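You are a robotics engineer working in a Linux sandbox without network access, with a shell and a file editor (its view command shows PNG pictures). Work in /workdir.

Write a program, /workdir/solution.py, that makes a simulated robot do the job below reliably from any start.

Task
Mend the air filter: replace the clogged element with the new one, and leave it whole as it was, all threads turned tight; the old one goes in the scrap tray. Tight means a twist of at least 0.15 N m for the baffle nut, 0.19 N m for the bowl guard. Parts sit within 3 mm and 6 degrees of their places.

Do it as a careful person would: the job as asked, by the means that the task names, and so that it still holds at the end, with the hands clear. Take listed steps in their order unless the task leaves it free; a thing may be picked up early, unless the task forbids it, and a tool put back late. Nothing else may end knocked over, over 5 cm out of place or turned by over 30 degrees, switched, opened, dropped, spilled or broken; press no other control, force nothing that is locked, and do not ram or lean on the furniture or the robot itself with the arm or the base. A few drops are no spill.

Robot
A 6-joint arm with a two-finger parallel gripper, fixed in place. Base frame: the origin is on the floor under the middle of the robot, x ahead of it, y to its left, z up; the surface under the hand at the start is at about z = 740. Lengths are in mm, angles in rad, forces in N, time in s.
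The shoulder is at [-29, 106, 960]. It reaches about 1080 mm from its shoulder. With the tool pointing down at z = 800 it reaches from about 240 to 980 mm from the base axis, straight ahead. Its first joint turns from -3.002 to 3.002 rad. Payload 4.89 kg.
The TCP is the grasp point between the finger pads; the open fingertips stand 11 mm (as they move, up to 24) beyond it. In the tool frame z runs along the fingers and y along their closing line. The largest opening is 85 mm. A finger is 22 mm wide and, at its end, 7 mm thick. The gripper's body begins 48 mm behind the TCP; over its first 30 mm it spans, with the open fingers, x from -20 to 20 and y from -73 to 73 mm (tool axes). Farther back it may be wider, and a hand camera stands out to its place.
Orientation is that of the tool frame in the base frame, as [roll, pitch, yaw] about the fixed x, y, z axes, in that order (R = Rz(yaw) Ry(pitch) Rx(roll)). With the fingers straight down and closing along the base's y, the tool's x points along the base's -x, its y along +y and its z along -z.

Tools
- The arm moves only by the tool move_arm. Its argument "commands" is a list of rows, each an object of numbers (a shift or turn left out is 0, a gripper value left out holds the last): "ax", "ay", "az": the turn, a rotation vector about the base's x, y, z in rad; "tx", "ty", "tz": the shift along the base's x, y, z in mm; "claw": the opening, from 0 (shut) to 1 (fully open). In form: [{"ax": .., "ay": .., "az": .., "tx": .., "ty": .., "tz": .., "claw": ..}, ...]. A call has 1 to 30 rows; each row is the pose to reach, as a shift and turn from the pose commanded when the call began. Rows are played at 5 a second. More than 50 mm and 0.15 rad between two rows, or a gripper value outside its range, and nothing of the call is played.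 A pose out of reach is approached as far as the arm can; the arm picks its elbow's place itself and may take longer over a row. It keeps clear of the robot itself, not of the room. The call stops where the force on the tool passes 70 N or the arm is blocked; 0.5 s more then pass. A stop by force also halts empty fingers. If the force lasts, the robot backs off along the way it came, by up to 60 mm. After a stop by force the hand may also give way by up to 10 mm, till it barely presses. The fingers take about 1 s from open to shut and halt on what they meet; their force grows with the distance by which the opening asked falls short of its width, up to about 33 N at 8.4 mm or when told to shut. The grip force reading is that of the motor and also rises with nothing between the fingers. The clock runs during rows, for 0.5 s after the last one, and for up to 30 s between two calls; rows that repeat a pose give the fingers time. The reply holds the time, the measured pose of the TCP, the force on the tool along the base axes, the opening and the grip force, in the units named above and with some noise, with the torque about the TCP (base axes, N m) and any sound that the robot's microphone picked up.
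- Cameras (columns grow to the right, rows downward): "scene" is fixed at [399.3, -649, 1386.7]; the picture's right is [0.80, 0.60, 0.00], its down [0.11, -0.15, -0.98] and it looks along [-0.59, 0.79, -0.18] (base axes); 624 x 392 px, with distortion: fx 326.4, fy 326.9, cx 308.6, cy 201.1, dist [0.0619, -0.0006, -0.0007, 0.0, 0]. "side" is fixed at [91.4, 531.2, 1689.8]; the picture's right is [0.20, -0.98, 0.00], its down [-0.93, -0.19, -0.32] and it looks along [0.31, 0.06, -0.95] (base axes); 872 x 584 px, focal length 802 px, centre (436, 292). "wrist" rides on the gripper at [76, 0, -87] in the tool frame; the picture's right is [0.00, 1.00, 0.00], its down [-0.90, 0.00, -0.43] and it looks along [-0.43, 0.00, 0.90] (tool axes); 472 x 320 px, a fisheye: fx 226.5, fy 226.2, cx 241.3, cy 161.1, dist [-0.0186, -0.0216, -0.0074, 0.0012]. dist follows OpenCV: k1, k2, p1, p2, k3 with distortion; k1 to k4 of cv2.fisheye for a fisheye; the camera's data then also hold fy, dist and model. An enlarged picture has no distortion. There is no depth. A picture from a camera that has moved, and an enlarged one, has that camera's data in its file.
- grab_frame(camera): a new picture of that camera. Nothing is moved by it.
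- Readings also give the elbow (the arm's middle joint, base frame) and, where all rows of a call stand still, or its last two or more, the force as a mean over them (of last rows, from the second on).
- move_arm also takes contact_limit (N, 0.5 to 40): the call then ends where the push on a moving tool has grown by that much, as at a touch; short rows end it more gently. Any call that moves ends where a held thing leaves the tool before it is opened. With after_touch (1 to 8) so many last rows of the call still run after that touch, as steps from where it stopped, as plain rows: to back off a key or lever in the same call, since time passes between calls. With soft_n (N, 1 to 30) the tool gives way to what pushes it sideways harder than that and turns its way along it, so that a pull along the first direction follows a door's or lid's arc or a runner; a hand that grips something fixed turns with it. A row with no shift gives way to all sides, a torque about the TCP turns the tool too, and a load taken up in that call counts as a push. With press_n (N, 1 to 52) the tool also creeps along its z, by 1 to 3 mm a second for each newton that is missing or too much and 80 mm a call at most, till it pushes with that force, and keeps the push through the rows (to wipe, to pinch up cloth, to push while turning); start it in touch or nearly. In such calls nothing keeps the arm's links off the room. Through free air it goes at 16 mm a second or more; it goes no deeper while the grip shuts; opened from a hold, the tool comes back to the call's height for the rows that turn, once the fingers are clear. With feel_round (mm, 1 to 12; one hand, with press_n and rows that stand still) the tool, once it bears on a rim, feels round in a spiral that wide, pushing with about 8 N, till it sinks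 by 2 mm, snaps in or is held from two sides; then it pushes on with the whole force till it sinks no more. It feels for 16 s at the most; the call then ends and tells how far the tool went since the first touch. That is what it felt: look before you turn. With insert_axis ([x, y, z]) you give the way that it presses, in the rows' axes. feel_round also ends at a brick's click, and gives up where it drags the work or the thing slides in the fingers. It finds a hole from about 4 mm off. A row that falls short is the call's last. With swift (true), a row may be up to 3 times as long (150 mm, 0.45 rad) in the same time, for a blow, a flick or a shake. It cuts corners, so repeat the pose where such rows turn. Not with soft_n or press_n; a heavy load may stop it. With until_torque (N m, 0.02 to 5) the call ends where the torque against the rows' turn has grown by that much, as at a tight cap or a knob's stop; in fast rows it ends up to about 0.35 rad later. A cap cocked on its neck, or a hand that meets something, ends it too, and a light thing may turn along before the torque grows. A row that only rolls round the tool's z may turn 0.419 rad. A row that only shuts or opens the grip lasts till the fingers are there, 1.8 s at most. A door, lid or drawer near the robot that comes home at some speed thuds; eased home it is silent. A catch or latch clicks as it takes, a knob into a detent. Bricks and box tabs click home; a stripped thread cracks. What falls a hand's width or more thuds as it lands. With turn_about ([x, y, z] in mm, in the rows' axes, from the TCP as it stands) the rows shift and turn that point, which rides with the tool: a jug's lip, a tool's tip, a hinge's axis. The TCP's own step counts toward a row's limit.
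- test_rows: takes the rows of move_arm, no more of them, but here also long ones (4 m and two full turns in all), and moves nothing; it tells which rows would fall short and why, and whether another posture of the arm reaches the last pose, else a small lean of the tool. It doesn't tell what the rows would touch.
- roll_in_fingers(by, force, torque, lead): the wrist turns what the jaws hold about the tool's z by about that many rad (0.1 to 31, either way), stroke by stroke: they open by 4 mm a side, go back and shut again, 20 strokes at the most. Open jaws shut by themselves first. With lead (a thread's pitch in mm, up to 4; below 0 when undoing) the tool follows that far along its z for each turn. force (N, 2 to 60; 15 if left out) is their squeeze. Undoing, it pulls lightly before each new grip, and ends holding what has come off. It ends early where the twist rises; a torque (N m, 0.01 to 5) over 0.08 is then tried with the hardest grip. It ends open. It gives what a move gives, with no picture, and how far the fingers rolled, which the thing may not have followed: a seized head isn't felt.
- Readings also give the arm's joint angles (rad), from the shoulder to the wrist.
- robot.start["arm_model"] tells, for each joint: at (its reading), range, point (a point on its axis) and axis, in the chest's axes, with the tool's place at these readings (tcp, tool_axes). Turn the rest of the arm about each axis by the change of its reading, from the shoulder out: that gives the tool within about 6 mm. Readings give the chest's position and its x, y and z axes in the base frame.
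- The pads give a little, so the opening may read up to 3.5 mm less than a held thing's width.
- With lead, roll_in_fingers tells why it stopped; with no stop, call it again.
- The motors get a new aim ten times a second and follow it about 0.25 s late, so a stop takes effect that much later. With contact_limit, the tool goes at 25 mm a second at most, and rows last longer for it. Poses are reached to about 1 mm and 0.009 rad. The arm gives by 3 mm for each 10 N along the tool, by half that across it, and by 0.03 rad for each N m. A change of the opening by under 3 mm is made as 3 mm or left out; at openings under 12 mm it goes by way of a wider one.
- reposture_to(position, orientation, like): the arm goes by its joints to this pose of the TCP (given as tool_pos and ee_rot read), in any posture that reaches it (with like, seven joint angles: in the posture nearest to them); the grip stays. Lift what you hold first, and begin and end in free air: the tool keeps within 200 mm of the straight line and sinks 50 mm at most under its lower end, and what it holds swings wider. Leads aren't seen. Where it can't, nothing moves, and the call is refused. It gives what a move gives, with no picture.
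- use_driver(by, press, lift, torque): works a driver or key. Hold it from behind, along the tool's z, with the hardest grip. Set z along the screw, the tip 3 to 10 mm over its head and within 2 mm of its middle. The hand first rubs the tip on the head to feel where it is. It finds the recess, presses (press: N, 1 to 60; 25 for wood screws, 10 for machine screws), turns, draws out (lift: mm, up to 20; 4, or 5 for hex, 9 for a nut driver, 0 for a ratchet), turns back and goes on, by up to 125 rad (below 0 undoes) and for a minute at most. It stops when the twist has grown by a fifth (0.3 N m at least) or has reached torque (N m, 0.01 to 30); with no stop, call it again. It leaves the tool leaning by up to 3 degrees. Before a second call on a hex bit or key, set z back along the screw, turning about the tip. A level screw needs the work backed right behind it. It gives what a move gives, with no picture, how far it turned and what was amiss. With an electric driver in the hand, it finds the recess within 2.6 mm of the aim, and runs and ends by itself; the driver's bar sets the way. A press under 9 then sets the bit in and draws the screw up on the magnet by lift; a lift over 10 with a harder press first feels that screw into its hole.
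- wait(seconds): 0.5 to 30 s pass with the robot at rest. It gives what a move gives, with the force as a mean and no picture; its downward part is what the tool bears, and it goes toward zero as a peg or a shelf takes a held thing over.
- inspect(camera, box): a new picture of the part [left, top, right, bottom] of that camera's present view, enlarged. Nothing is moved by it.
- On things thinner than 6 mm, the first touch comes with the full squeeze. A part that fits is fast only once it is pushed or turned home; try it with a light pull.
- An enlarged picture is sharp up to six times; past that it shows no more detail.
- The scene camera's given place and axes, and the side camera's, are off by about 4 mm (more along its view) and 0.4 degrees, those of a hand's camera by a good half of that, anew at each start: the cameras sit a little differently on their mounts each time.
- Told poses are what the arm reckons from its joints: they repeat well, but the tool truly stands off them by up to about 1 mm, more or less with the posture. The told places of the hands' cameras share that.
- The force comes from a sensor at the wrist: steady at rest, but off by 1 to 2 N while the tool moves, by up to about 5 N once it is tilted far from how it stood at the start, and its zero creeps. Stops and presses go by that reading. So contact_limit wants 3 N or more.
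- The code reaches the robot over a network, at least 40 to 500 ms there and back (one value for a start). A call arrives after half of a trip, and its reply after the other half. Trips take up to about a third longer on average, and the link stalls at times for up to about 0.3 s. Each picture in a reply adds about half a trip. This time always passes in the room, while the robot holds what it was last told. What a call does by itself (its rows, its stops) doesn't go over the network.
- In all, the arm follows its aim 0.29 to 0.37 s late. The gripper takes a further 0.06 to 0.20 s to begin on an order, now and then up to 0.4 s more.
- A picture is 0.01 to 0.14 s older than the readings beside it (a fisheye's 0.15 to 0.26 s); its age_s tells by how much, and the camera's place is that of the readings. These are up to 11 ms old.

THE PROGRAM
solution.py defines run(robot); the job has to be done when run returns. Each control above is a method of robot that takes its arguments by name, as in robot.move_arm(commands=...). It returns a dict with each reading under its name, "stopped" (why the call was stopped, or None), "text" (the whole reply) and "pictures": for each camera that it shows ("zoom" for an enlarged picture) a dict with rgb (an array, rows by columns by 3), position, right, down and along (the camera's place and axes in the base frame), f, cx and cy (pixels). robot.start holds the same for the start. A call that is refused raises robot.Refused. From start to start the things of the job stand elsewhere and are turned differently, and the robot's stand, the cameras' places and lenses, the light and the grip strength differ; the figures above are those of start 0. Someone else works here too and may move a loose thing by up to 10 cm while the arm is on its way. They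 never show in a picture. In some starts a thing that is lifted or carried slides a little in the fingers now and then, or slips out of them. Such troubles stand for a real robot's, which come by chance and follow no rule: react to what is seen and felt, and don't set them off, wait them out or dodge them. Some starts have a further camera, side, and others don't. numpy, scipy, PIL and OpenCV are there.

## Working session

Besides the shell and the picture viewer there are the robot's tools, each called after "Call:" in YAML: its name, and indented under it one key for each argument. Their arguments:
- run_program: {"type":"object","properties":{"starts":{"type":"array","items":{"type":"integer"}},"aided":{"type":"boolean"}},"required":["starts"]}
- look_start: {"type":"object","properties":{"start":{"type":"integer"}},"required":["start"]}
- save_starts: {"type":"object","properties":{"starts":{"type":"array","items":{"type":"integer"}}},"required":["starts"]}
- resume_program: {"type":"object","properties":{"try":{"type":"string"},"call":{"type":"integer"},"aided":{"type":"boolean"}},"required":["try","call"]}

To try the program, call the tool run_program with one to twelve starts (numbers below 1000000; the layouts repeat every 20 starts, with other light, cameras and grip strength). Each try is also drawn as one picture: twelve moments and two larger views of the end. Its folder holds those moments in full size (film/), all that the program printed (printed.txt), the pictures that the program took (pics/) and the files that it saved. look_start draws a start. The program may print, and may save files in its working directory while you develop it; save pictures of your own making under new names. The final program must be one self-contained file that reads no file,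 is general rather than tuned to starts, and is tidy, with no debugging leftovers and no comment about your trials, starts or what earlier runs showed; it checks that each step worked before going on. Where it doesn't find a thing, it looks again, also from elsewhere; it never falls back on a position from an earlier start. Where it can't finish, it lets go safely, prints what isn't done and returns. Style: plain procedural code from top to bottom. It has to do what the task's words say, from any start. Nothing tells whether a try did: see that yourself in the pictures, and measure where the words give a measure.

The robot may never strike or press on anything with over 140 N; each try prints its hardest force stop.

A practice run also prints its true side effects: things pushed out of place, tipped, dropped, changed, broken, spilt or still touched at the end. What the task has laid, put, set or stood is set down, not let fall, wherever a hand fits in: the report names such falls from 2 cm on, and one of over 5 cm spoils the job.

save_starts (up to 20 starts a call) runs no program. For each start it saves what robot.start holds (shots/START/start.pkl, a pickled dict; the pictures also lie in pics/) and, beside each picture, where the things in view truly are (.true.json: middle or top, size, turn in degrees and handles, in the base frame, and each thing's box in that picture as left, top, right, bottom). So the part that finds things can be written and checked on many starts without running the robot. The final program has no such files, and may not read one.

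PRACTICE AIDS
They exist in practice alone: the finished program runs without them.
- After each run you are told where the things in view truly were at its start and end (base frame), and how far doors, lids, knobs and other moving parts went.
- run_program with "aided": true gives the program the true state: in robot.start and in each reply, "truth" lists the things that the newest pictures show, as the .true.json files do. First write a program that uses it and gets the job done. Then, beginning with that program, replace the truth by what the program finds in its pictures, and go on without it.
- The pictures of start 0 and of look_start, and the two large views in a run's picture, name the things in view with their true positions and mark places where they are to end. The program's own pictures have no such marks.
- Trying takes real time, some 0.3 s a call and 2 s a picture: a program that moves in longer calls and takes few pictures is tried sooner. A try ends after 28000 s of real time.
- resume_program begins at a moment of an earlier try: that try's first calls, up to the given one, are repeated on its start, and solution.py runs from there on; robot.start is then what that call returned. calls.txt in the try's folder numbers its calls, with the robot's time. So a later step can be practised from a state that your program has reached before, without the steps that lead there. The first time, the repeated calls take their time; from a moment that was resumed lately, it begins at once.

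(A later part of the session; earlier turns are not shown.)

```bash
cd /workdir; cat dev/wrap.py; cat dev/probe.py; ls; ls runs | tail -20
```

```text
# ======== development wrapper ========
import pickle as _pk, sys as _sys, traceback as _tb
_D={'n':0,'T':{},'t':0}
_NAMES=('swirl ring','new element','filter bowl','bowl guard','clogged element','baffle nut','scrap tray')
def _log(*a):
    with open('log.txt','a') as f: print('%6.1f'%_D['t'],*a,file=f)
def _where():
    f=_sys._getframe(2); o=[]
    while f and len(o)<3:
        if not f.f_code.co_name.startswith('_') and f.f_code.co_name not in('call','<listcomp>'): o.append(f.f_code.co_name)
        f=f.f_back
    return '<'.join(o)
class _Proxy:
    def __init__(s,r): s._r=r; s.start=r.start; s.Refused=r.Refused
    def __getattr__(s,k):
        def call(**kw):
            r=getattr(s._r,k)(**kw); _D['t']=r.get('t',_D['t']); _D['c']=_D.get('c',0)+1
            for t in r.get('truth',[]):
                if t['name'] in _NAMES:
                    o=_D['T'].get(t['name'])
                    if o and t['name']!=state.get('held') and np.linalg.norm(np.subtract(o['centre'],t['centre']))>3: _log('     TRUTH moved',t['name'],t['centre'],'tilt',t['tilt'])
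                    _D['T'][t['name']]=t
            if k=='test_rows': _log('#%d'%_D['c'],'test',r.get('would fall short'),r['text'][:60])
            elif k in('move_arm','roll_in_fingers','wait'):
                a={x:y for x,y in kw.items() if x!='commands'}
                if k=='move_arm':
                    l=kw['commands'][-1]; a['n']=len(kw['commands'])
                    if 'tx' in l: a['miss']=np.round(np.array(r['tool_pos'])-state['aim']-[l['tx'],l['ty'],l['tz']],1).tolist()
                    else: a.update(l)
                ex={x:r[x] for x in r if x.startswith(('heard','fingers rolled','out of reach','went','felt'))}
                _log('#%d'%_D['c'],k[:4],_where(),a,r['tool_pos'],r['ee_rot'],'F',r['wrist_force'],'Tz',r['wrist_torque'][2],'gap',r['finger_gap'],ex or '','STOP '+r['stopped'][:70] if r['stopped'] else '')
            return r
        return call
_fit_rims=fit_rims
def fit_rims(picture,name,foot,span,depth):
    f,m=_fit_rims(picture,name,foot,span,depth); _D['m']=(f,m); return f,m
_recognise=recognise
def recognise(picture,name,guess,span,depth):
    r=_recognise(picture,name,guess,span,depth); f,m=_D['m']; _D['n']+=1
    t=_D['T'].get(name); err=np.round(f+[0,0,PARTS[name]['height']/2]-t['centre'],1) if t else ''
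    _log('   SEE%03d'%_D['n'],_where(),name,'OK' if r is not None else 'NO',np.round(f,1),'d',np.round(f-guess,1),'m',m.round(2),'err',err)
    _pk.dump(dict(pic=picture,name=name,guess=guess,span=span,depth=depth,ok=r is not None,foot=f,match=m,truth=t,where=_where(),fix=state['mount error'],mat=state['mat rgb'],held=state['held']),open('s%03d.pkl'%_D['n'],'wb'))
    return r
_wide_picture=wide_picture
def wide_picture():
    p=_wide_picture(); _D['n']+=1
    _log('   WIDE%03d'%_D['n'],_where())
    _pk.dump(dict(pic=p,truth=dict(_D['T']),where=_where(),state={k:v for k,v in state.items() if k not in('robot','reply','wide','fixtures')}),open('w%03d.pkl'%_D['n'],'wb'))
    return p
_map_bench=map_bench
def map_bench(p):
    _map_bench(p); _pk.dump({k:v for k,v in state.items() if k not in('robot','reply','wide')},open('map.pkl','wb'))
    _log('   MAP filter',state['filter'].round(1),'fix',state['mount error'].round(3),'tray',state['tray'].mean(0).round(),'new',state['places'][NEW].round())
_print=print
def print(*a,**k):
    _print(*a,**k)
    if not k: _log('PRINT',*a)
_run=run
def run(robot):
    try: _run(_Proxy(robot))
    except Exception: _log(_tb.format_exc()); raise
_put_on=put_on
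def put_on(name):
    _put_on(name)
    if 'pitch' in PARTS[name]:
        rb=state['robot']; rb.grab_frame(camera='wrist'); y0=_D['T'][name]['yaw']
        reach_down(name,seat_of(name)); rest=np.mean([rb.wait(seconds=.5)['wrist_torque'][2] for _ in range(3)]); close_on(name); T=[];Y=[]
        for k in range(60):
            move(state['aim'],state['yaw']-.015); T.append(round(state['reply']['wrist_torque'][2]-rest,2))
            if len(T)>2 and min(T[-2:])>{NUT:.17,GUARD:.21}[name]: break
        let_go(name); on_filter(name); print('PROBE',name,'yaw',y0,'->',_D['T'][name]['yaw'],'twist',[float(t) for t in T[-4:]],len(T))
dev
pics
runs
shots
solution.py
start0
view
011_start106
011_start107
011_start108
011_start109
012_start110
012_start111
012_start112
012_start113
012_start114
012_start115
012_start116
012_start117
012_start118
012_start119
013_start100
013_start108
014_start101
014_start103
014_start108
014_start117
```

```bash
cd /workdir; cat dev/main.py dev/wrap.py > solution.py
```

```text
(no output)
```

Call:
run_program:
  starts: [120,122,124,125,126,127,129,130,131,132,133,134]
  aided: true

```text
start 120: the program ran to its end; ended at 886 s after 182 calls; force stops 0; side effects: none; picture: runs/015_start120/film.png
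truly, at the start (base frame, mm): swirl ring middle [357.0, 680.0, 788.0], turned -90.0 degrees; new element middle [506.0, 685.0, 757.0], turned 58.0 degrees; filter bowl middle [357.0, 680.0, 822.0], turned -90.0 degrees; bowl guard middle [357.0, 680.0, 817.0], turned -90.0 degrees; clogged element middle [357.0, 680.0, 809.0], turned -90.0 degrees; filter scrap top [370.0, 546.0, 744.0], turned -105.0 degrees; scrap tray middle [370.0, 546.0, 755.0], turned -105.0 degrees; air filter leaflet middle [653.0, 685.0, 873.0], turned -86.0 degrees
truly, at the end (base frame, mm): swirl ring middle [357.0, 680.0, 788.0], turned -90.0 degrees; new element middle [357.0, 680.0, 809.0], turned 82.0 degrees; filter bowl middle [357.0, 680.0, 822.0], turned -90.0 degrees; baffle nut middle [357.0, 680.0, 834.0], turned -108.0 degrees; bowl guard middle [357.0, 680.0, 817.0], turned -71.0 degrees; clogged element middle [368.0, 537.0, 761.0], turned -96.0 degrees; filter scrap top [370.0, 546.0, 744.0], turned -105.0 degrees; scrap tray middle [370.0, 546.0, 755.0], turned -105.0 degrees; air filter leaflet middle [653.0, 685.0, 873.0], turned -86.0 degrees; solenoid coil middle [377.0, 963.0, 754.0], turned -90.0 degrees; solenoid coil middle [452.0, 963.0, 754.0], turned -90.0 degrees; solenoid coil middle [492.0, 1053.0, 754.0], turned -90.0 degrees
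The filter is mended.

start 122: the program ran to its end; ended at 991 s after 195 calls; force stops 0; side effects: none; picture: runs/015_start122/film.png
truly, at the start (base frame, mm): new element middle [274.0, 762.0, 757.0], turned -89.0 degrees; filter bowl middle [357.0, 780.0, 822.0], turned -90.0 degrees; bowl guard middle [357.0, 780.0, 817.0], turned -90.0 degrees; filter scrap top [297.0, 653.0, 744.0], turned -115.0 degrees
truly, at the end (base frame, mm): swirl ring middle [357.0, 780.0, 788.0], turned -90.0 degrees; new element middle [357.0, 780.0, 809.0], turned -151.0 degrees; filter bowl middle [357.0, 780.0, 822.0], turned -90.0 degrees; baffle nut middle [357.0, 780.0, 834.0], turned -107.0 degrees; bowl guard middle [357.0, 780.0, 817.0], turned -89.0 degrees; clogged element middle [298.0, 652.0, 761.0], turned -87.0 degrees; filter scrap top [297.0, 653.0, 744.0], turned -115.0 degrees; scrap tray middle [297.0, 653.0, 755.0], turned -115.0 degrees; air filter leaflet middle [646.0, 823.0, 873.0], turned -77.0 degrees; solenoid coil middle [377.0, 1063.0, 754.0], turned -90.0 degrees; solenoid coil middle [452.0, 1063.0, 754.0], turned -90.0 degrees; solenoid coil middle [492.0, 1153.0, 754.0], turned -90.0 degrees
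The filter is mended.

start 124: the program ran to its end; ended at 897 s after 183 calls; force stops 0; side effects: none; picture: runs/015_start124/film.png
truly, at the start (base frame, mm): new element middle [486.0, 753.0, 757.0], turned 125.0 degrees; filter bowl middle [407.0, 730.0, 822.0], turned -90.0 degrees; bowl guard middle [407.0, 730.0, 817.0], turned -90.0 degrees; clogged element middle [407.0, 730.0, 809.0], turned -90.0 degrees; filter scrap top [438.0, 596.0, 744.0], turned -77.0 degrees
truly, at the end (base frame, mm): swirl ring middle [407.0, 730.0, 788.0], turned -90.0 degrees; new element middle [407.0, 731.0, 809.0], turned 157.0 degrees; filter bowl middle [407.0, 731.0, 822.0], turned -88.0 degrees; baffle nut middle [407.0, 730.0, 834.0], turned -111.0 degrees; bowl guard middle [407.0, 730.0, 817.0], turned -85.0 degrees; clogged element middle [437.0, 592.0, 761.0], turned -97.0 degrees; filter scrap top [438.0, 596.0, 744.0], turned -77.0 degrees; scrap tray middle [438.0, 596.0, 755.0], turned -77.0 degrees; air filter leaflet middle [701.0, 725.0, 873.0], turned -87.0 degrees; solenoid coil middle [427.0, 1013.0, 754.0], turned -90.0 degrees; solenoid coil middle [502.0, 1013.0, 754.0], turned -90.0 degrees; solenoid coil middle [542.0, 1103.0, 754.0], turned -90.0 degrees
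The filter is mended.

start 125: the program ran to its end; ended at 937 s after 220 calls; force stops 0; side effects: none; picture: runs/015_start125/film.png
truly, at the start (base frame, mm): new element middle [388.0, 797.0, 757.0], turned 93.0 degrees; filter bowl middle [357.0, 630.0, 822.0], turned -90.0 degrees; bowl guard middle [357.0, 630.0, 817.0], turned -90.0 degrees; filter scrap top [390.0, 466.0, 744.0], turned -118.0 degrees
truly, at the end (base frame, mm): swirl ring middle [357.0, 630.0, 788.0], turned -94.0 degrees; new element middle [357.0, 630.0, 809.0], turned 99.0 degrees; filter bowl middle [357.0, 630.0, 822.0], turned -90.0 degrees; baffle nut middle [357.0, 630.0, 834.0], turned -109.0 degrees; bowl guard middle [357.0, 630.0, 817.0], turned -86.0 degrees; clogged element middle [389.0, 465.0, 761.0], turned -102.0 degrees; filter scrap top [390.0, 466.0, 744.0], turned -118.0 degrees; scrap tray middle [390.0, 466.0, 755.0], turned -118.0 degrees; air filter leaflet middle [663.0, 613.0, 873.0], turned -83.0 degrees; solenoid coil middle [377.0, 913.0, 754.0], turned -90.0 degrees; solenoid coil middle [452.0, 913.0, 754.0], turned -90.0 degrees; solenoid coil middle [492.0, 1003.0, 754.0], turned -90.0 degrees
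The filter is mended.

start 126: the program ran to its end; ended at 873 s after 185 calls; force stops 0; side effects: none; picture: runs/015_start126/film.png
truly, at the start (base frame, mm): new element middle [238.0, 705.0, 757.0], turned -154.0 degrees; filter bowl middle [357.0, 680.0, 822.0], turned -90.0 degrees; bowl guard middle [357.0, 680.0, 817.0], turned -90.0 degrees; clogged element middle [357.0, 680.0, 809.0], turned -90.0 degrees; filter scrap top [364.0, 499.0, 744.0], turned -83.0 degrees
truly, at the end (base frame, mm): swirl ring middle [357.0, 680.0, 788.0], turned -90.0 degrees; new element middle [357.0, 680.0, 809.0], turned -163.0 degrees; filter bowl middle [357.0, 681.0, 822.0], turned -89.0 degrees; baffle nut middle [357.0, 680.0, 834.0], turned -110.0 degrees; bowl guard middle [357.0, 680.0, 817.0], turned -85.0 degrees; clogged element middle [362.0, 495.0, 761.0], turned -98.0 degrees; filter scrap top [364.0, 499.0, 744.0], turned -83.0 degrees; air filter leaflet middle [591.0, 672.0, 873.0], turned -82.0 degrees; scrap tray middle [364.0, 499.0, 755.0], turned -83.0 degrees; solenoid coil middle [377.0, 963.0, 754.0], turned -90.0 degrees; solenoid coil middle [452.0, 963.0, 754.0], turned -90.0 degrees; solenoid coil middle [492.0, 1053.0, 754.0], turned -90.0 degrees
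The filter is mended.

start 127: the program ran to its end; ended at 911 s after 215 calls; force stops 0; side effects: none; picture: runs/015_start127/film.png
truly, at the start (base frame, mm): swirl ring middle [407.0, 630.0, 788.0], turned -90.0 degrees; new element middle [494.0, 701.0, 757.0], turned 160.0 degrees; filter bowl middle [407.0, 630.0, 822.0], turned -90.0 degrees; bowl guard middle [407.0, 630.0, 817.0], turned -90.0 degrees; clogged element middle [407.0, 630.0, 809.0], turned -90.0 degrees; filter scrap top [457.0, 481.0, 744.0], turned -85.0 degrees; scrap tray middle [457.0, 481.0, 755.0], turned -85.0 degrees; blue cloth middle [533.0, 59.0, 762.0], its own corners [[454.0, 118.0, 756.0], [512.0, 55.0, 741.0], [472.0, 0.0, 760.0], [620.0, 123.0, 741.0]], 26% lying open
truly, at the end (base frame, mm): swirl ring middle [407.0, 630.0, 788.0], turned -90.0 degrees; new element middle [407.0, 630.0, 809.0], turned 164.0 degrees; filter bowl middle [407.0, 631.0, 822.0], turned -89.0 degrees; baffle nut middle [407.0, 630.0, 834.0], turned -114.0 degrees; bowl guard middle [407.0, 630.0, 817.0], turned -85.0 degrees; clogged element middle [455.0, 477.0, 761.0], turned -101.0 degrees; filter scrap top [457.0, 481.0, 744.0], turned -85.0 degrees; scrap tray middle [457.0, 481.0, 755.0], turned -85.0 degrees; air filter leaflet middle [646.0, 607.0, 873.0], turned -94.0 degrees; solenoid coil middle [427.0, 913.0, 754.0], turned -90.0 degrees; solenoid coil middle [502.0, 913.0, 754.0], turned -90.0 degrees; solenoid coil middle [542.0, 1003.0, 754.0], turned -90.0 degrees
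put on the new element: the new element sits askew in the fingers
The filter is mended.

start 129: the program ran to its end; ended at 956 s after 220 calls; force stops 0; side effects: none; picture: runs/015_start129/film.png
truly, at the start (base frame, mm): swirl ring middle [357.0, 780.0, 788.0], turned -90.0 degrees; new element middle [432.0, 730.0, 757.0], turned 110.0 degrees; filter bowl middle [357.0, 780.0, 822.0], turned -90.0 degrees; bowl guard middle [357.0, 780.0, 817.0], turned -90.0 degrees; clogged element middle [357.0, 780.0, 809.0], turned -90.0 degrees; filter scrap top [385.0, 603.0, 744.0], turned -87.0 degrees
truly, at the end (base frame, mm): swirl ring middle [357.0, 780.0, 788.0], turned -90.0 degrees; new element middle [356.0, 780.0, 809.0], turned 159.0 degrees; filter bowl middle [357.0, 780.0, 822.0], turned -90.0 degrees; baffle nut middle [357.0, 780.0, 834.0], turned -105.0 degrees; bowl guard middle [357.0, 780.0, 817.0], turned -86.0 degrees; clogged element middle [384.0, 598.0, 761.0], turned -96.0 degrees; filter scrap top [385.0, 603.0, 744.0], turned -87.0 degrees; scrap tray middle [385.0, 603.0, 755.0], turned -87.0 degrees; air filter leaflet middle [631.0, 774.0, 873.0], turned -86.0 degrees; solenoid coil middle [377.0, 1063.0, 754.0], turned -90.0 degrees; solenoid coil middle [452.0, 1063.0, 754.0], turned -90.0 degrees; solenoid coil middle [492.0, 1153.0, 754.0], turned -90.0 degrees
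put on the bowl: the filter bowl would not go down to its place
The filter is mended.

start 130: the program ran to its end; ended at 899 s after 192 calls; force stops 0; side effects: none; picture: runs/015_start130/film.png
truly, at the start (base frame, mm): swirl ring middle [357.0, 630.0, 788.0], turned -90.0 degrees; new element middle [295.0, 511.0, 757.0], turned 160.0 degrees; filter bowl middle [357.0, 630.0, 822.0], turned -90.0 degrees; bowl guard middle [357.0, 630.0, 817.0], turned -90.0 degrees; clogged element middle [357.0, 630.0, 809.0], turned -90.0 degrees; filter scrap top [428.0, 767.0, 744.0], turned -73.0 degrees
truly, at the end (base frame, mm): swirl ring middle [357.0, 630.0, 788.0], turned -90.0 degrees; new element middle [357.0, 630.0, 809.0], turned 159.0 degrees; filter bowl middle [357.0, 630.0, 822.0], turned -90.0 degrees; baffle nut middle [357.0, 630.0, 834.0], turned -110.0 degrees; bowl guard middle [357.0, 630.0, 817.0], turned -86.0 degrees; clogged element middle [428.0, 762.0, 761.0], turned -94.0 degrees; filter scrap top [428.0, 767.0, 744.0], turned -73.0 degrees; scrap tray middle [428.0, 767.0, 755.0], turned -73.0 degrees; air filter leaflet middle [658.0, 652.0, 873.0], turned -86.0 degrees; solenoid coil middle [377.0, 913.0, 754.0], turned -90.0 degrees; solenoid coil middle [452.0, 913.0, 754.0], turned -90.0 degrees; solenoid coil middle [492.0, 1003.0, 754.0], turned -90.0 degrees
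The filter is mended.

start 131: the program ran to its end; ended at 913 s after 206 calls; force stops 0; side effects: none; picture: runs/015_start131/film.png
truly, at the start (base frame, mm): swirl ring middle [357.0, 630.0, 788.0], turned -90.0 degrees; new element middle [466.0, 561.0, 757.0], turned -158.0 degrees; filter bowl middle [357.0, 630.0, 822.0], turned -90.0 degrees; bowl guard middle [357.0, 630.0, 817.0], turned -90.0 degrees; clogged element middle [357.0, 630.0, 809.0], turned -90.0 degrees; filter scrap top [333.0, 461.0, 744.0], turned -93.0 degrees; scrap tray middle [333.0, 461.0, 755.0], turned -93.0 degrees
truly, at the end (base frame, mm): swirl ring middle [357.0, 630.0, 788.0], turned -90.0 degrees; new element middle [357.0, 630.0, 809.0], turned -146.0 degrees; filter bowl middle [357.0, 630.0, 822.0], turned -78.0 degrees; baffle nut middle [357.0, 630.0, 834.0], turned -109.0 degrees; bowl guard middle [357.0, 630.0, 817.0], turned -85.0 degrees; clogged element middle [330.0, 456.0, 761.0], turned -98.0 degrees; filter scrap top [333.0, 461.0, 744.0], turned -93.0 degrees; scrap tray middle [333.0, 461.0, 755.0], turned -93.0 degrees; air filter leaflet middle [640.0, 661.0, 873.0], turned -95.0 degrees; solenoid coil middle [377.0, 913.0, 754.0], turned -90.0 degrees; solenoid coil middle [452.0, 913.0, 754.0], turned -90.0 degrees; solenoid coil middle [492.0, 1003.0, 754.0], turned -90.0 degrees
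put on the bowl: the filter bowl has slipped out of the fingers
The filter is mended.

start 132: the program ran to its end; ended at 902 s after 182 calls; force stops 0; side effects: none; picture: runs/015_start132/film.png
truly, at the start (base frame, mm): swirl ring middle [357.0, 780.0, 788.0], turned -90.0 degrees; new element middle [229.0, 840.0, 757.0], turned 115.0 degrees; filter bowl middle [357.0, 780.0, 822.0], turned -90.0 degrees; bowl guard middle [357.0, 780.0, 817.0], turned -90.0 degrees; clogged element middle [357.0, 780.0, 809.0], turned -90.0 degrees; filter scrap top [325.0, 604.0, 744.0], turned -95.0 degrees; blue cloth middle [483.0, 209.0, 762.0], its own corners [[404.0, 268.0, 756.0], [462.0, 205.0, 741.0], [422.0, 150.0, 760.0], [570.0, 273.0, 741.0]], 26% lying open
truly, at the end (base frame, mm): swirl ring middle [357.0, 780.0, 788.0], turned -90.0 degrees; new element middle [357.0, 780.0, 809.0], turned 105.0 degrees; filter bowl middle [357.0, 781.0, 822.0], turned -89.0 degrees; baffle nut middle [357.0, 780.0, 834.0], turned -108.0 degrees; bowl guard middle [357.0, 780.0, 817.0], turned -88.0 degrees; clogged element middle [325.0, 598.0, 761.0], turned -92.0 degrees; filter scrap top [325.0, 604.0, 744.0], turned -95.0 degrees; scrap tray middle [325.0, 604.0, 755.0], turned -95.0 degrees; air filter leaflet middle [606.0, 784.0, 873.0], turned -84.0 degrees; solenoid coil middle [377.0, 1063.0, 754.0], turned -90.0 degrees; solenoid coil middle [452.0, 1063.0, 754.0], turned -90.0 degrees; solenoid coil middle [492.0, 1153.0, 754.0], turned -90.0 degrees
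The filter is mended.

start 133: the program ran to its end; ended at 891 s after 182 calls; force stops 0; side effects: none; picture: runs/015_start133/film.png
truly, at the start (base frame, mm): swirl ring middle [357.0, 680.0, 788.0], turned -90.0 degrees; new element middle [225.0, 788.0, 757.0], turned -85.0 degrees; filter bowl middle [357.0, 680.0, 822.0], turned -90.0 degrees; bowl guard middle [357.0, 680.0, 817.0], turned -90.0 degrees; filter scrap top [310.0, 543.0, 744.0], turned -90.0 degrees; scrap tray middle [310.0, 543.0, 755.0], turned -90.0 degrees
truly, at the end (base frame, mm): swirl ring middle [357.0, 680.0, 788.0], turned -90.0 degrees; new element middle [357.0, 680.0, 809.0], turned -92.0 degrees; filter bowl middle [357.0, 680.0, 822.0], turned -90.0 degrees; baffle nut middle [357.0, 680.0, 834.0], turned -108.0 degrees; bowl guard middle [357.0, 680.0, 817.0], turned -72.0 degrees; clogged element middle [309.0, 538.0, 761.0], turned -91.0 degrees; filter scrap top [310.0, 543.0, 744.0], turned -90.0 degrees; scrap tray middle [310.0, 543.0, 755.0], turned -90.0 degrees; air filter leaflet middle [576.0, 712.0, 873.0], turned -90.0 degrees; solenoid coil middle [377.0, 963.0, 754.0], turned -90.0 degrees; solenoid coil middle [452.0, 963.0, 754.0], turned -90.0 degrees; solenoid coil middle [492.0, 1053.0, 754.0], turned -90.0 degrees
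The filter is mended.

start 134: the program ran to its end; ended at 862 s after 180 calls; force stops 0; side effects: none; picture: runs/015_start134/film.png
truly, at the start (base frame, mm): swirl ring middle [357.0, 780.0, 788.0], turned -90.0 degrees; new element middle [251.0, 755.0, 757.0], turned -133.0 degrees; filter bowl middle [357.0, 780.0, 822.0], turned -90.0 degrees; bowl guard middle [357.0, 780.0, 817.0], turned -90.0 degrees; clogged element middle [357.0, 780.0, 809.0], turned -90.0 degrees; filter scrap top [342.0, 633.0, 744.0], turned -74.0 degrees; scrap tray middle [342.0, 633.0, 755.0], turned -74.0 degrees
truly, at the end (base frame, mm): swirl ring middle [357.0, 780.0, 788.0], turned -90.0 degrees; new element middle [357.0, 780.0, 809.0], turned -169.0 degrees; filter bowl middle [357.0, 780.0, 822.0], turned -94.0 degrees; baffle nut middle [357.0, 780.0, 834.0], turned -91.0 degrees; bowl guard middle [357.0, 780.0, 817.0], turned -90.0 degrees; clogged element middle [342.0, 629.0, 761.0], turned -93.0 degrees; filter scrap top [342.0, 633.0, 744.0], turned -74.0 degrees; scrap tray middle [342.0, 633.0, 755.0], turned -74.0 degrees; air filter leaflet middle [579.0, 771.0, 873.0], turned -86.0 degrees; solenoid coil middle [377.0, 1063.0, 754.0], turned -90.0 degrees; solenoid coil middle [452.0, 1063.0, 754.0], turned -90.0 degrees; solenoid coil middle [492.0, 1153.0, 754.0], turned -90.0 degrees
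The filter is mended.
```

```bash
cd /workdir; for s in 120 122 124 125 126 127 129 130 131 132 133 134; do echo == $s; grep -h "roll roll<put_on" runs/015_start$s/log.txt | cut -c1-330; done
```

```text
== 120
 623.5 #132 roll roll<put_on<run {'by': 30, 'lead': 1, 'force': 15, 'torque': 0.25} [357.0, 679.2, 858.7] [3.131, 0.002, 1.508] F [-0.4, 0.2, 0.0] Tz -0.01 gap 34.4 {'fingers rolled': 18.5} 
 684.9 #133 roll roll<put_on<run {'by': 30, 'lead': 1, 'force': 15, 'torque': 0.25} [357.2, 679.9, 856.0] [-3.136, 0.009, 1.495] F [-0.3, -0.5, 0.5] Tz -0.01 gap 34.4 {'fingers rolled': 15.708} 
 718.5 #134 roll roll<put_on<run {'by': 30, 'lead': 1, 'force': 15, 'torque': 0.25} [357.8, 680.6, 856.0] [-3.138, -0.007, -2.262] F [-0.7, -0.6, 0.5] Tz -0.01 gap 34.4 {'fingers rolled': 3.56} STOP the twist at the wrist rose to the torque asked for
 855.1 #175 roll roll<put_on<run {'by': 30, 'lead': 2, 'force': 15, 'torque': 0.3} [357.2, 679.8, 852.2] [3.131, 0.009, 1.496] F [-0.6, -0.7, 0.8] Tz -0.01 gap 70.0 {'fingers rolled': 18.5} 
 877.6 #176 roll roll<put_on<run {'by': 30, 'lead': 2, 'force': 15, 'torque': 0.3} [357.2, 679.8, 852.7] [-3.133, -0.002, -1.913] F [-0.9, -0.3, 0.7] Tz -0.01 gap 70.0 {'fingers rolled': 0.157} STOP the twist at the wrist rose to the torque asked for
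== 122
 710.4 #145 roll roll<put_on<run {'by': 30, 'lead': 1, 'force': 15, 'torque': 0.25} [357.6, 780.3, 860.1] [-3.131, -0.008, 1.565] F [1.0, 0.4, 0.6] Tz 0.01 gap 34.5 {'fingers rolled': 18.5} 
 773.6 #146 roll roll<put_on<run {'by': 30, 'lead': 1, 'force': 15, 'torque': 0.25} [357.6, 780.2, 857.9] [3.14, -0.016, 1.571] F [0.9, -0.3, 1.7] Tz 0.01 gap 34.5 {'fingers rolled': 15.708} 
 808.4 #147 roll roll<put_on<run {'by': 30, 'lead': 1, 'force': 15, 'torque': 0.25} [357.8, 780.1, 857.9] [3.131, 0.014, -2.23] F [1.3, 0.1, 0.8] Tz -0.01 gap 34.5 {'fingers rolled': 3.473} STOP the twist at the wrist rose to the torque asked for
 957.5 #188 roll roll<put_on<run {'by': 30, 'lead': 2, 'force': 15, 'torque': 0.3} [357.5, 780.5, 852.9] [3.129, 0.007, 1.576] F [0.5, 0.7, 1.0] Tz 0.02 gap 70.5 {'fingers rolled': 18.5} 
 981.2 #189 roll roll<put_on<run {'by': 30, 'lead': 2, 'force': 15, 'torque': 0.3} [357.7, 780.1, 853.5] [-3.138, 0.0, -1.882] F [0.7, 0.3, 1.7] Tz -0.02 gap 69.9 {'fingers rolled': 0.122} STOP the twist at the wrist rose to the torque asked for
== 124
 631.2 #132 roll roll<put_on<run {'by': 30, 'lead': 1, 'force': 15, 'torque': 0.25} [405.7, 729.6, 858.7] [3.138, -0.014, 1.48] F [0.7, 0.1, -0.7] Tz 0.01 gap 34.5 {'fingers rolled': 18.5} 
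 694.3 #133 roll roll<put_on<run {'by': 30, 'lead': 1, 'force': 15, 'torque': 0.25} [405.4, 729.6, 857.4] [3.127, -0.009, 1.482] F [0.0, 0.0, -0.7] Tz 0.0 gap 34.5 {'fingers rolled': 15.708} 
 728.6 #134 roll roll<put_on<run {'by': 30, 'lead': 1, 'force': 15, 'torque': 0.25} [405.8, 730.4, 856.5] [-3.138, 0.016, -2.299] F [0.3, -0.2, -0.7] Tz 0.01 gap 34.8 {'fingers rolled': 3.473} STOP the twist at the wrist rose to the torque asked for
 866.0 #176 roll roll<put_on<run {'by': 30, 'lead': 2, 'force': 15, 'torque': 0.3} [405.7, 730.2, 851.9] [3.136, -0.002, 1.485] F [-0.4, 0.4, -0.3] Tz 0.01 gap 70.5 {'fingers rolled': 18.5} 
 888.7 #177 roll roll<put_on<run {'by': 30, 'lead': 2, 'force': 15, 'torque': 0.3} [405.8, 730.2, 852.4] [3.14, 0.0, -1.906] F [0.0, 0.5, -1.0] Tz 0.0 gap 70.5 {'fingers rolled': 0.122} STOP the twist at the wrist rose to the torque asked for
== 125
 675.4 #168 roll roll<put_on<run {'by': 30, 'lead': 1, 'force': 15, 'torque': 0.25} [356.7, 630.2, 858.5] [-3.142, 0.0, 1.487] F [-0.3, 0.4, 0.7] Tz 0.02 gap 34.3 {'fingers rolled': 18.5} 
 739.2 #169 roll roll<put_on<run {'by': 30, 'lead': 1, 'force': 15, 'torque': 0.25} [356.8, 630.3, 855.3] [-3.141, 0.002, 1.496] F [-0.3, 0.6, 0.4] Tz 0.01 gap 34.3 {'fingers rolled': 15.708} 
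 774.1 #170 roll roll<put_on<run {'by': 30, 'lead': 1, 'force': 15, 'torque': 0.25} [356.7, 629.9, 854.5] [-3.138, 0.0, -2.279] F [-0.4, 0.6, 0.5] Tz 0.02 gap 34.3 {'fingers rolled': 3.491} STOP the twist at the wrist rose to the torque asked for
 906.5 #213 roll roll<put_on<run {'by': 30, 'lead': 2, 'force': 15, 'torque': 0.3} [356.8, 630.6, 851.7] [-3.126, 0.007, 1.49] F [-0.3, 0.4, 0.0] Tz 0.01 gap 70.0 {'fingers rolled': 18.5} 
 929.9 #214 roll roll<put_on<run {'by': 30, 'lead': 2, 'force': 15, 'torque': 0.3} [357.0, 630.5, 852.3] [3.135, -0.01, -1.939] F [-0.5, 0.4, 0.3] Tz 0.01 gap 70.0 {'fingers rolled': 0.14} STOP the twist at the wrist rose to the torque asked for
== 126
 614.3 #134 roll roll<put_on<run {'by': 30, 'lead': 1, 'force': 15, 'torque': 0.25} [356.8, 680.3, 858.6] [-3.129, -0.005, 1.511] F [0.1, -0.5, 0.9] Tz -0.02 gap 34.4 {'fingers rolled': 18.5} 
 675.3 #135 roll roll<put_on<run {'by': 30, 'lead': 1, 'force': 15, 'torque': 0.25} [356.6, 680.0, 856.5] [-3.14, -0.012, 1.506] F [0.2, -0.1, 1.0] Tz 0.0 gap 34.4 {'fingers rolled': 15.708} 
 709.0 #136 roll roll<put_on<run {'by': 30, 'lead': 1, 'force': 15, 'torque': 0.25} [356.8, 679.9, 856.1] [3.131, 0.006, -2.281] F [-0.2, -0.3, 0.9] Tz -0.01 gap 34.4 {'fingers rolled': 3.508} STOP the twist at the wrist rose to the torque asked for
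 843.0 #178 roll roll<put_on<run {'by': 30, 'lead': 2, 'force': 15, 'torque': 0.3} [357.6, 680.3, 851.1] [-3.14, 0.01, 1.504] F [-0.2, -0.6, 1.6] Tz 0.0 gap 70.4 {'fingers rolled': 18.5} 
 865.8 #179 roll roll<put_on<run {'by': 30, 'lead': 2, 'force': 15, 'torque': 0.3} [356.9, 680.4, 852.1] [3.14, -0.012, -1.906] F [0.2, -0.7, 1.3] Tz -0.01 gap 70.4 {'fingers rolled': 0.14} STOP the twist at the wrist rose to the torque asked for
== 127
 656.3 #164 roll roll<put_on<run {'by': 30, 'lead': 1, 'force': 15, 'torque': 0.25} [406.9, 630.3, 859.1] [3.14, 0.0, 1.431] F [1.7, 0.0, 0.1] Tz 0.01 gap 34.3 {'fingers rolled': 18.5} 
 717.7 #165 roll roll<put_on<run {'by': 30, 'lead': 1, 'force': 15, 'torque': 0.25} [407.1, 629.2, 856.9] [-3.133, -0.004, 1.435] F [2.0, 0.3, -0.2] Tz 0.0 gap 34.3 {'fingers rolled': 15.708} 
 751.4 #166 roll roll<put_on<run {'by': 30, 'lead': 1, 'force': 15, 'torque': 0.25} [407.1, 629.7, 856.8] [3.135, -0.007, -2.36] F [1.6, 0.6, 0.1] Tz 0.0 gap 34.3 {'fingers rolled': 3.508} STOP the twist at the wrist rose to the torque asked for
 881.0 #208 roll roll<put_on<run {'by': 30, 'lead': 2, 'force': 15, 'torque': 0.3} [406.8, 629.4, 853.1] [-3.127, 0.012, 1.428] F [1.7, 0.2, 0.3] Tz 0.0 gap 70.1 {'fingers rolled': 18.5} 
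 904.2 #209 roll roll<put_on<run {'by': 30, 'lead': 2, 'force': 15, 'torque': 0.3} [406.6, 629.5, 853.2] [3.135, -0.014, -2.014] F [1.3, 0.5, 0.1] Tz -0.01 gap 70.1 {'fingers rolled': 0.14} STOP the twist at the wrist rose to the torque asked for
== 129
 628.1 #133 roll roll<put_on<run {'by': 30, 'lead': 1, 'force': 15, 'torque': 0.25} [356.5, 779.7, 858.9] [-3.14, 0.0, 1.566] F [0.0, 0.1, 0.3] Tz 0.0 gap 34.3 {'fingers rolled': 18.5} 
 690.1 #134 roll roll<put_on<run {'by': 30, 'lead': 1, 'force': 15, 'torque': 0.25} [356.7, 780.3, 856.5] [-3.129, -0.011, 1.571] F [0.2, -0.5, 0.3] Tz -0.01 gap 34.3 {'fingers rolled': 15.708} 
 724.1 #135 roll roll<put_on<run {'by': 30, 'lead': 1, 'force': 15, 'torque': 0.25} [356.3, 779.5, 856.7] [3.128, -0.009, -2.21] F [0.4, -0.2, 0.2] Tz -0.01 gap 34.3 {'fingers rolled': 3.543} STOP the twist at the wrist rose to the torque asked for
 925.2 #213 roll roll<put_on<run {'by': 30, 'lead': 2, 'force': 15, 'torque': 0.3} [356.3, 780.6, 852.3] [3.129, 0.014, 1.557] F [0.2, 0.0, 0.3] Tz -0.01 gap 70.0 {'fingers rolled': 18.5} 
 947.8 #214 roll roll<put_on<run {'by': 30, 'lead': 2, 'force': 15, 'torque': 0.3} [356.4, 780.6, 852.9] [-3.133, -0.005, -1.861] F [-0.2, -0.1, 0.3] Tz -0.01 gap 70.0 {'fingers rolled': 0.157} STOP the twist at the wrist rose to the torque asked for
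== 130
 638.4 #141 roll roll<put_on<run {'by': 30, 'lead': 1, 'force': 15, 'torque': 0.25} [357.0, 629.7, 858.8] [-3.136, 0.004, 1.473] F [1.0, -0.2, -0.1] Tz 0.0 gap 34.3 {'fingers rolled': 18.5} 
 699.3 #142 roll roll<put_on<run {'by': 30, 'lead': 1, 'force': 15, 'torque': 0.25} [356.9, 629.6, 856.0] [3.134, -0.002, 1.475] F [0.6, -0.6, 0.0] Tz -0.01 gap 34.3 {'fingers rolled': 15.708} 
 732.3 #143 roll roll<put_on<run {'by': 30, 'lead': 1, 'force': 15, 'torque': 0.25} [356.9, 630.0, 855.5] [-3.14, 0.007, -2.302] F [0.5, -0.6, 0.6] Tz 0.0 gap 34.3 {'fingers rolled': 3.543} STOP the twist at the wrist rose to the torque asked for
 868.1 #185 roll roll<put_on<run {'by': 30, 'lead': 2, 'force': 15, 'torque': 0.3} [357.3, 630.3, 852.3] [-3.138, -0.014, 1.475] F [1.0, -0.8, -0.2] Tz 0.0 gap 70.1 {'fingers rolled': 18.5} 
 891.0 #186 roll roll<put_on<run {'by': 30, 'lead': 2, 'force': 15, 'torque': 0.3} [357.2, 629.8, 852.6] [3.135, 0.01, -1.93] F [0.5, -0.1, -0.5] Tz -0.01 gap 70.1 {'fingers rolled': 0.157} STOP the twist at the wrist rose to the torque asked for
== 131
 619.6 #134 roll roll<put_on<run {'by': 30, 'lead': 1, 'force': 15, 'torque': 0.25} [357.2, 629.9, 858.6] [-3.128, -0.007, 1.473] F [-0.3, 0.0, 0.2] Tz 0.04 gap 34.5 {'fingers rolled': 18.5} 
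 682.5 #135 roll roll<put_on<run {'by': 30, 'lead': 1, 'force': 15, 'torque': 0.25} [357.0, 629.6, 855.3] [-3.128, -0.004, 1.475] F [0.1, -0.1, 0.2] Tz 0.03 gap 34.5 {'fingers rolled': 15.708} 
 716.8 #136 roll roll<put_on<run {'by': 30, 'lead': 1, 'force': 15, 'torque': 0.25} [357.1, 629.7, 855.2] [3.129, -0.002, -2.279] F [0.0, -0.5, 1.0] Tz 0.02 gap 34.5 {'fingers rolled': 3.543} STOP the twist at the wrist rose to the torque asked for
 883.1 #199 roll roll<put_on<run {'by': 30, 'lead': 2, 'force': 15, 'torque': 0.3} [357.0, 630.2, 851.0] [3.136, 0.007, 1.478] F [0.5, 0.1, 0.4] Tz 0.02 gap 69.9 {'fingers rolled': 18.5} 
 906.2 #200 roll roll<put_on<run {'by': 30, 'lead': 2, 'force': 15, 'torque': 0.3} [357.0, 630.2, 851.4] [-3.138, -0.007, -1.925] F [0.5, -0.1, 0.0] Tz 0.02 gap 69.9 {'fingers rolled': 0.157} STOP the twist at the wrist rose to the torque asked for
== 132
 636.2 #132 roll roll<put_on<run {'by': 30, 'lead': 1, 'force': 15, 'torque': 0.25} [357.5, 780.3, 859.2] [-3.14, -0.005, 1.56] F [1.0, 0.0, 0.4] Tz 0.0 gap 34.4 {'fingers rolled': 18.5} 
 698.4 #133 roll roll<put_on<run {'by': 30, 'lead': 1, 'force': 15, 'torque': 0.25} [357.4, 780.6, 857.0] [3.131, 0.006, 1.562] F [0.5, 0.2, -0.6] Tz 0.02 gap 34.4 {'fingers rolled': 15.708} 
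 732.0 #134 roll roll<put_on<run {'by': 30, 'lead': 1, 'force': 15, 'torque': 0.25} [357.2, 780.2, 856.5] [-3.129, 0.011, -2.262] F [0.7, 0.3, 0.5] Tz 0.02 gap 34.4 {'fingers rolled': 3.543} STOP the twist at the wrist rose to the torque asked for
 870.9 #175 roll roll<put_on<run {'by': 30, 'lead': 2, 'force': 15, 'torque': 0.3} [357.3, 780.7, 853.6] [3.136, 0.0, 1.567] F [0.9, 0.4, 0.6] Tz 0.01 gap 69.9 {'fingers rolled': 18.5} 
 893.6 #176 roll roll<put_on<run {'by': 30, 'lead': 2, 'force': 15, 'torque': 0.3} [357.5, 780.6, 854.6] [-3.142, 0.005, -1.861] F [0.3, 1.0, -0.1] Tz 0.0 gap 69.9 {'fingers rolled': 0.157} STOP the twist at the wrist rose to the torque asked for
== 133
 626.9 #132 roll roll<put_on<run {'by': 30, 'lead': 1, 'force': 15, 'torque': 0.25} [356.8, 680.1, 858.9] [3.138, -0.009, 1.499] F [-0.1, 0.5, -0.6] Tz 0.0 gap 34.5 {'fingers rolled': 18.5} 
 689.3 #133 roll roll<put_on<run {'by': 30, 'lead': 1, 'force': 15, 'torque': 0.25} [356.6, 679.7, 856.0] [3.136, 0.009, 1.501] F [-0.3, 0.0, 0.2] Tz 0.0 gap 34.5 {'fingers rolled': 15.708} 
 723.2 #134 roll roll<put_on<run {'by': 30, 'lead': 1, 'force': 15, 'torque': 0.25} [356.7, 680.0, 855.5] [-3.135, 0.002, -2.265] F [-0.2, 0.3, 0.2] Tz -0.01 gap 34.5 {'fingers rolled': 3.491} STOP the twist at the wrist rose to the torque asked for
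 860.0 #175 roll roll<put_on<run {'by': 30, 'lead': 2, 'force': 15, 'torque': 0.3} [356.6, 680.0, 851.4] [-3.141, 0.007, 1.505] F [0.3, -0.2, 0.4] Tz 0.0 gap 70.0 {'fingers rolled': 18.5} 
 883.1 #176 roll roll<put_on<run {'by': 30, 'lead': 2, 'force': 15, 'torque': 0.3} [356.9, 680.0, 852.0] [3.14, -0.005, -1.927] F [-0.1, -0.2, -0.1] Tz 0.0 gap 70.0 {'fingers rolled': 0.122} STOP the twist at the wrist rose to the torque asked for
== 134
 604.1 #130 roll roll<put_on<run {'by': 30, 'lead': 1, 'force': 15, 'torque': 0.25} [356.7, 779.6, 859.4] [3.136, 0.01, 1.571] F [-0.1, 0.2, 0.2] Tz 0.01 gap 35.5 {'fingers rolled': 18.5} 
 667.2 #131 roll roll<put_on<run {'by': 30, 'lead': 1, 'force': 15, 'torque': 0.25} [356.8, 780.1, 857.5] [-3.136, 0.007, 1.57] F [-0.8, 0.4, 0.1] Tz 0.02 gap 35.5 {'fingers rolled': 15.708} 
 701.4 #132 roll roll<put_on<run {'by': 30, 'lead': 1, 'force': 15, 'torque': 0.25} [356.7, 780.2, 856.6] [-3.14, -0.017, -1.949] F [-0.8, -0.2, 0.2] Tz 0.04 gap 34.3 {'fingers rolled': 3.473} STOP the twist at the wrist rose to the torque asked for
 831.9 #173 roll roll<put_on<run {'by': 30, 'lead': 2, 'force': 15, 'torque': 0.3} [356.5, 780.2, 852.3] [3.138, -0.002, 1.564] F [-0.1, 0.2, 0.0] Tz 0.02 gap 69.8 {'fingers rolled': 18.5} 
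 855.3 #174 roll roll<put_on<run {'by': 30, 'lead': 2, 'force': 15, 'torque': 0.3} [356.5, 779.9, 853.2] [3.14, 0.004, -1.856] F [-0.4, 0.2, 0.1] Tz 0.02 gap 69.8 {'fingers rolled': 0.122} STOP the twist at the wrist rose to the torque asked for
```

```bash
cd /workdir; ls runs/015_start134 | head -20; cat runs/014_start*/printed.txt; sed -n 1,5p runs/015_start134/calls.txt; grep -n roll runs/015_start134/calls.txt | cut -c1-400
```

```text
calls.txt
film
film.png
log.txt
map.pkl
pics
printed.txt
s002.pkl
s003.pkl
s004.pkl
s005.pkl
s006.pkl
s007.pkl
s009.pkl
s014.pkl
s015.pkl
s017.pkl
s018.pkl
s020.pkl
s021.pkl
PROBE baffle nut yaw -107.0 -> -107.0 twist [0.14, 0.14, 0.25, 0.25] 22
PROBE bowl guard yaw -73.0 -> -75.0 twist [0.25, 0.35, 0.35] 3
The filter is mended.
PROBE baffle nut yaw 150.0 -> 148.0 twist [0.2, 0.14, 0.22, 0.29] 24
PROBE bowl guard yaw -177.0 -> -179.0 twist [0.34, 0.37, 0.35] 3
The filter is mended.
PROBE baffle nut yaw -107.0 -> -108.0 twist [0.09, 0.16, 0.19, 0.23] 18
PROBE bowl guard yaw -85.0 -> -87.0 twist [0.35, 0.32, 0.34] 3
The filter is mended.
PROBE baffle nut yaw -111.0 -> -112.0 twist [0.13, 0.17, 0.21, 0.24] 24
PROBE bowl guard yaw -80.0 -> -82.0 twist [0.34, 0.31, 0.31] 3
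The filter is mended.
1 1.6 s move_arm
2 5.6 s move_arm
3 5.7 s grab_frame
4 6.1 s inspect
5 8.8 s move_arm
32:32 127.7 s roll_in_fingers
33:33 179.9 s roll_in_fingers
64:64 312.4 s roll_in_fingers
65:65 377.6 s roll_in_fingers
66:66 439.9 s roll_in_fingers
130:130 604.1 s roll_in_fingers
131:131 667.2 s roll_in_fingers
132:132 701.4 s roll_in_fingers
173:173 831.9 s roll_in_fingers
174:174 855.3 s roll_in_fingers
```

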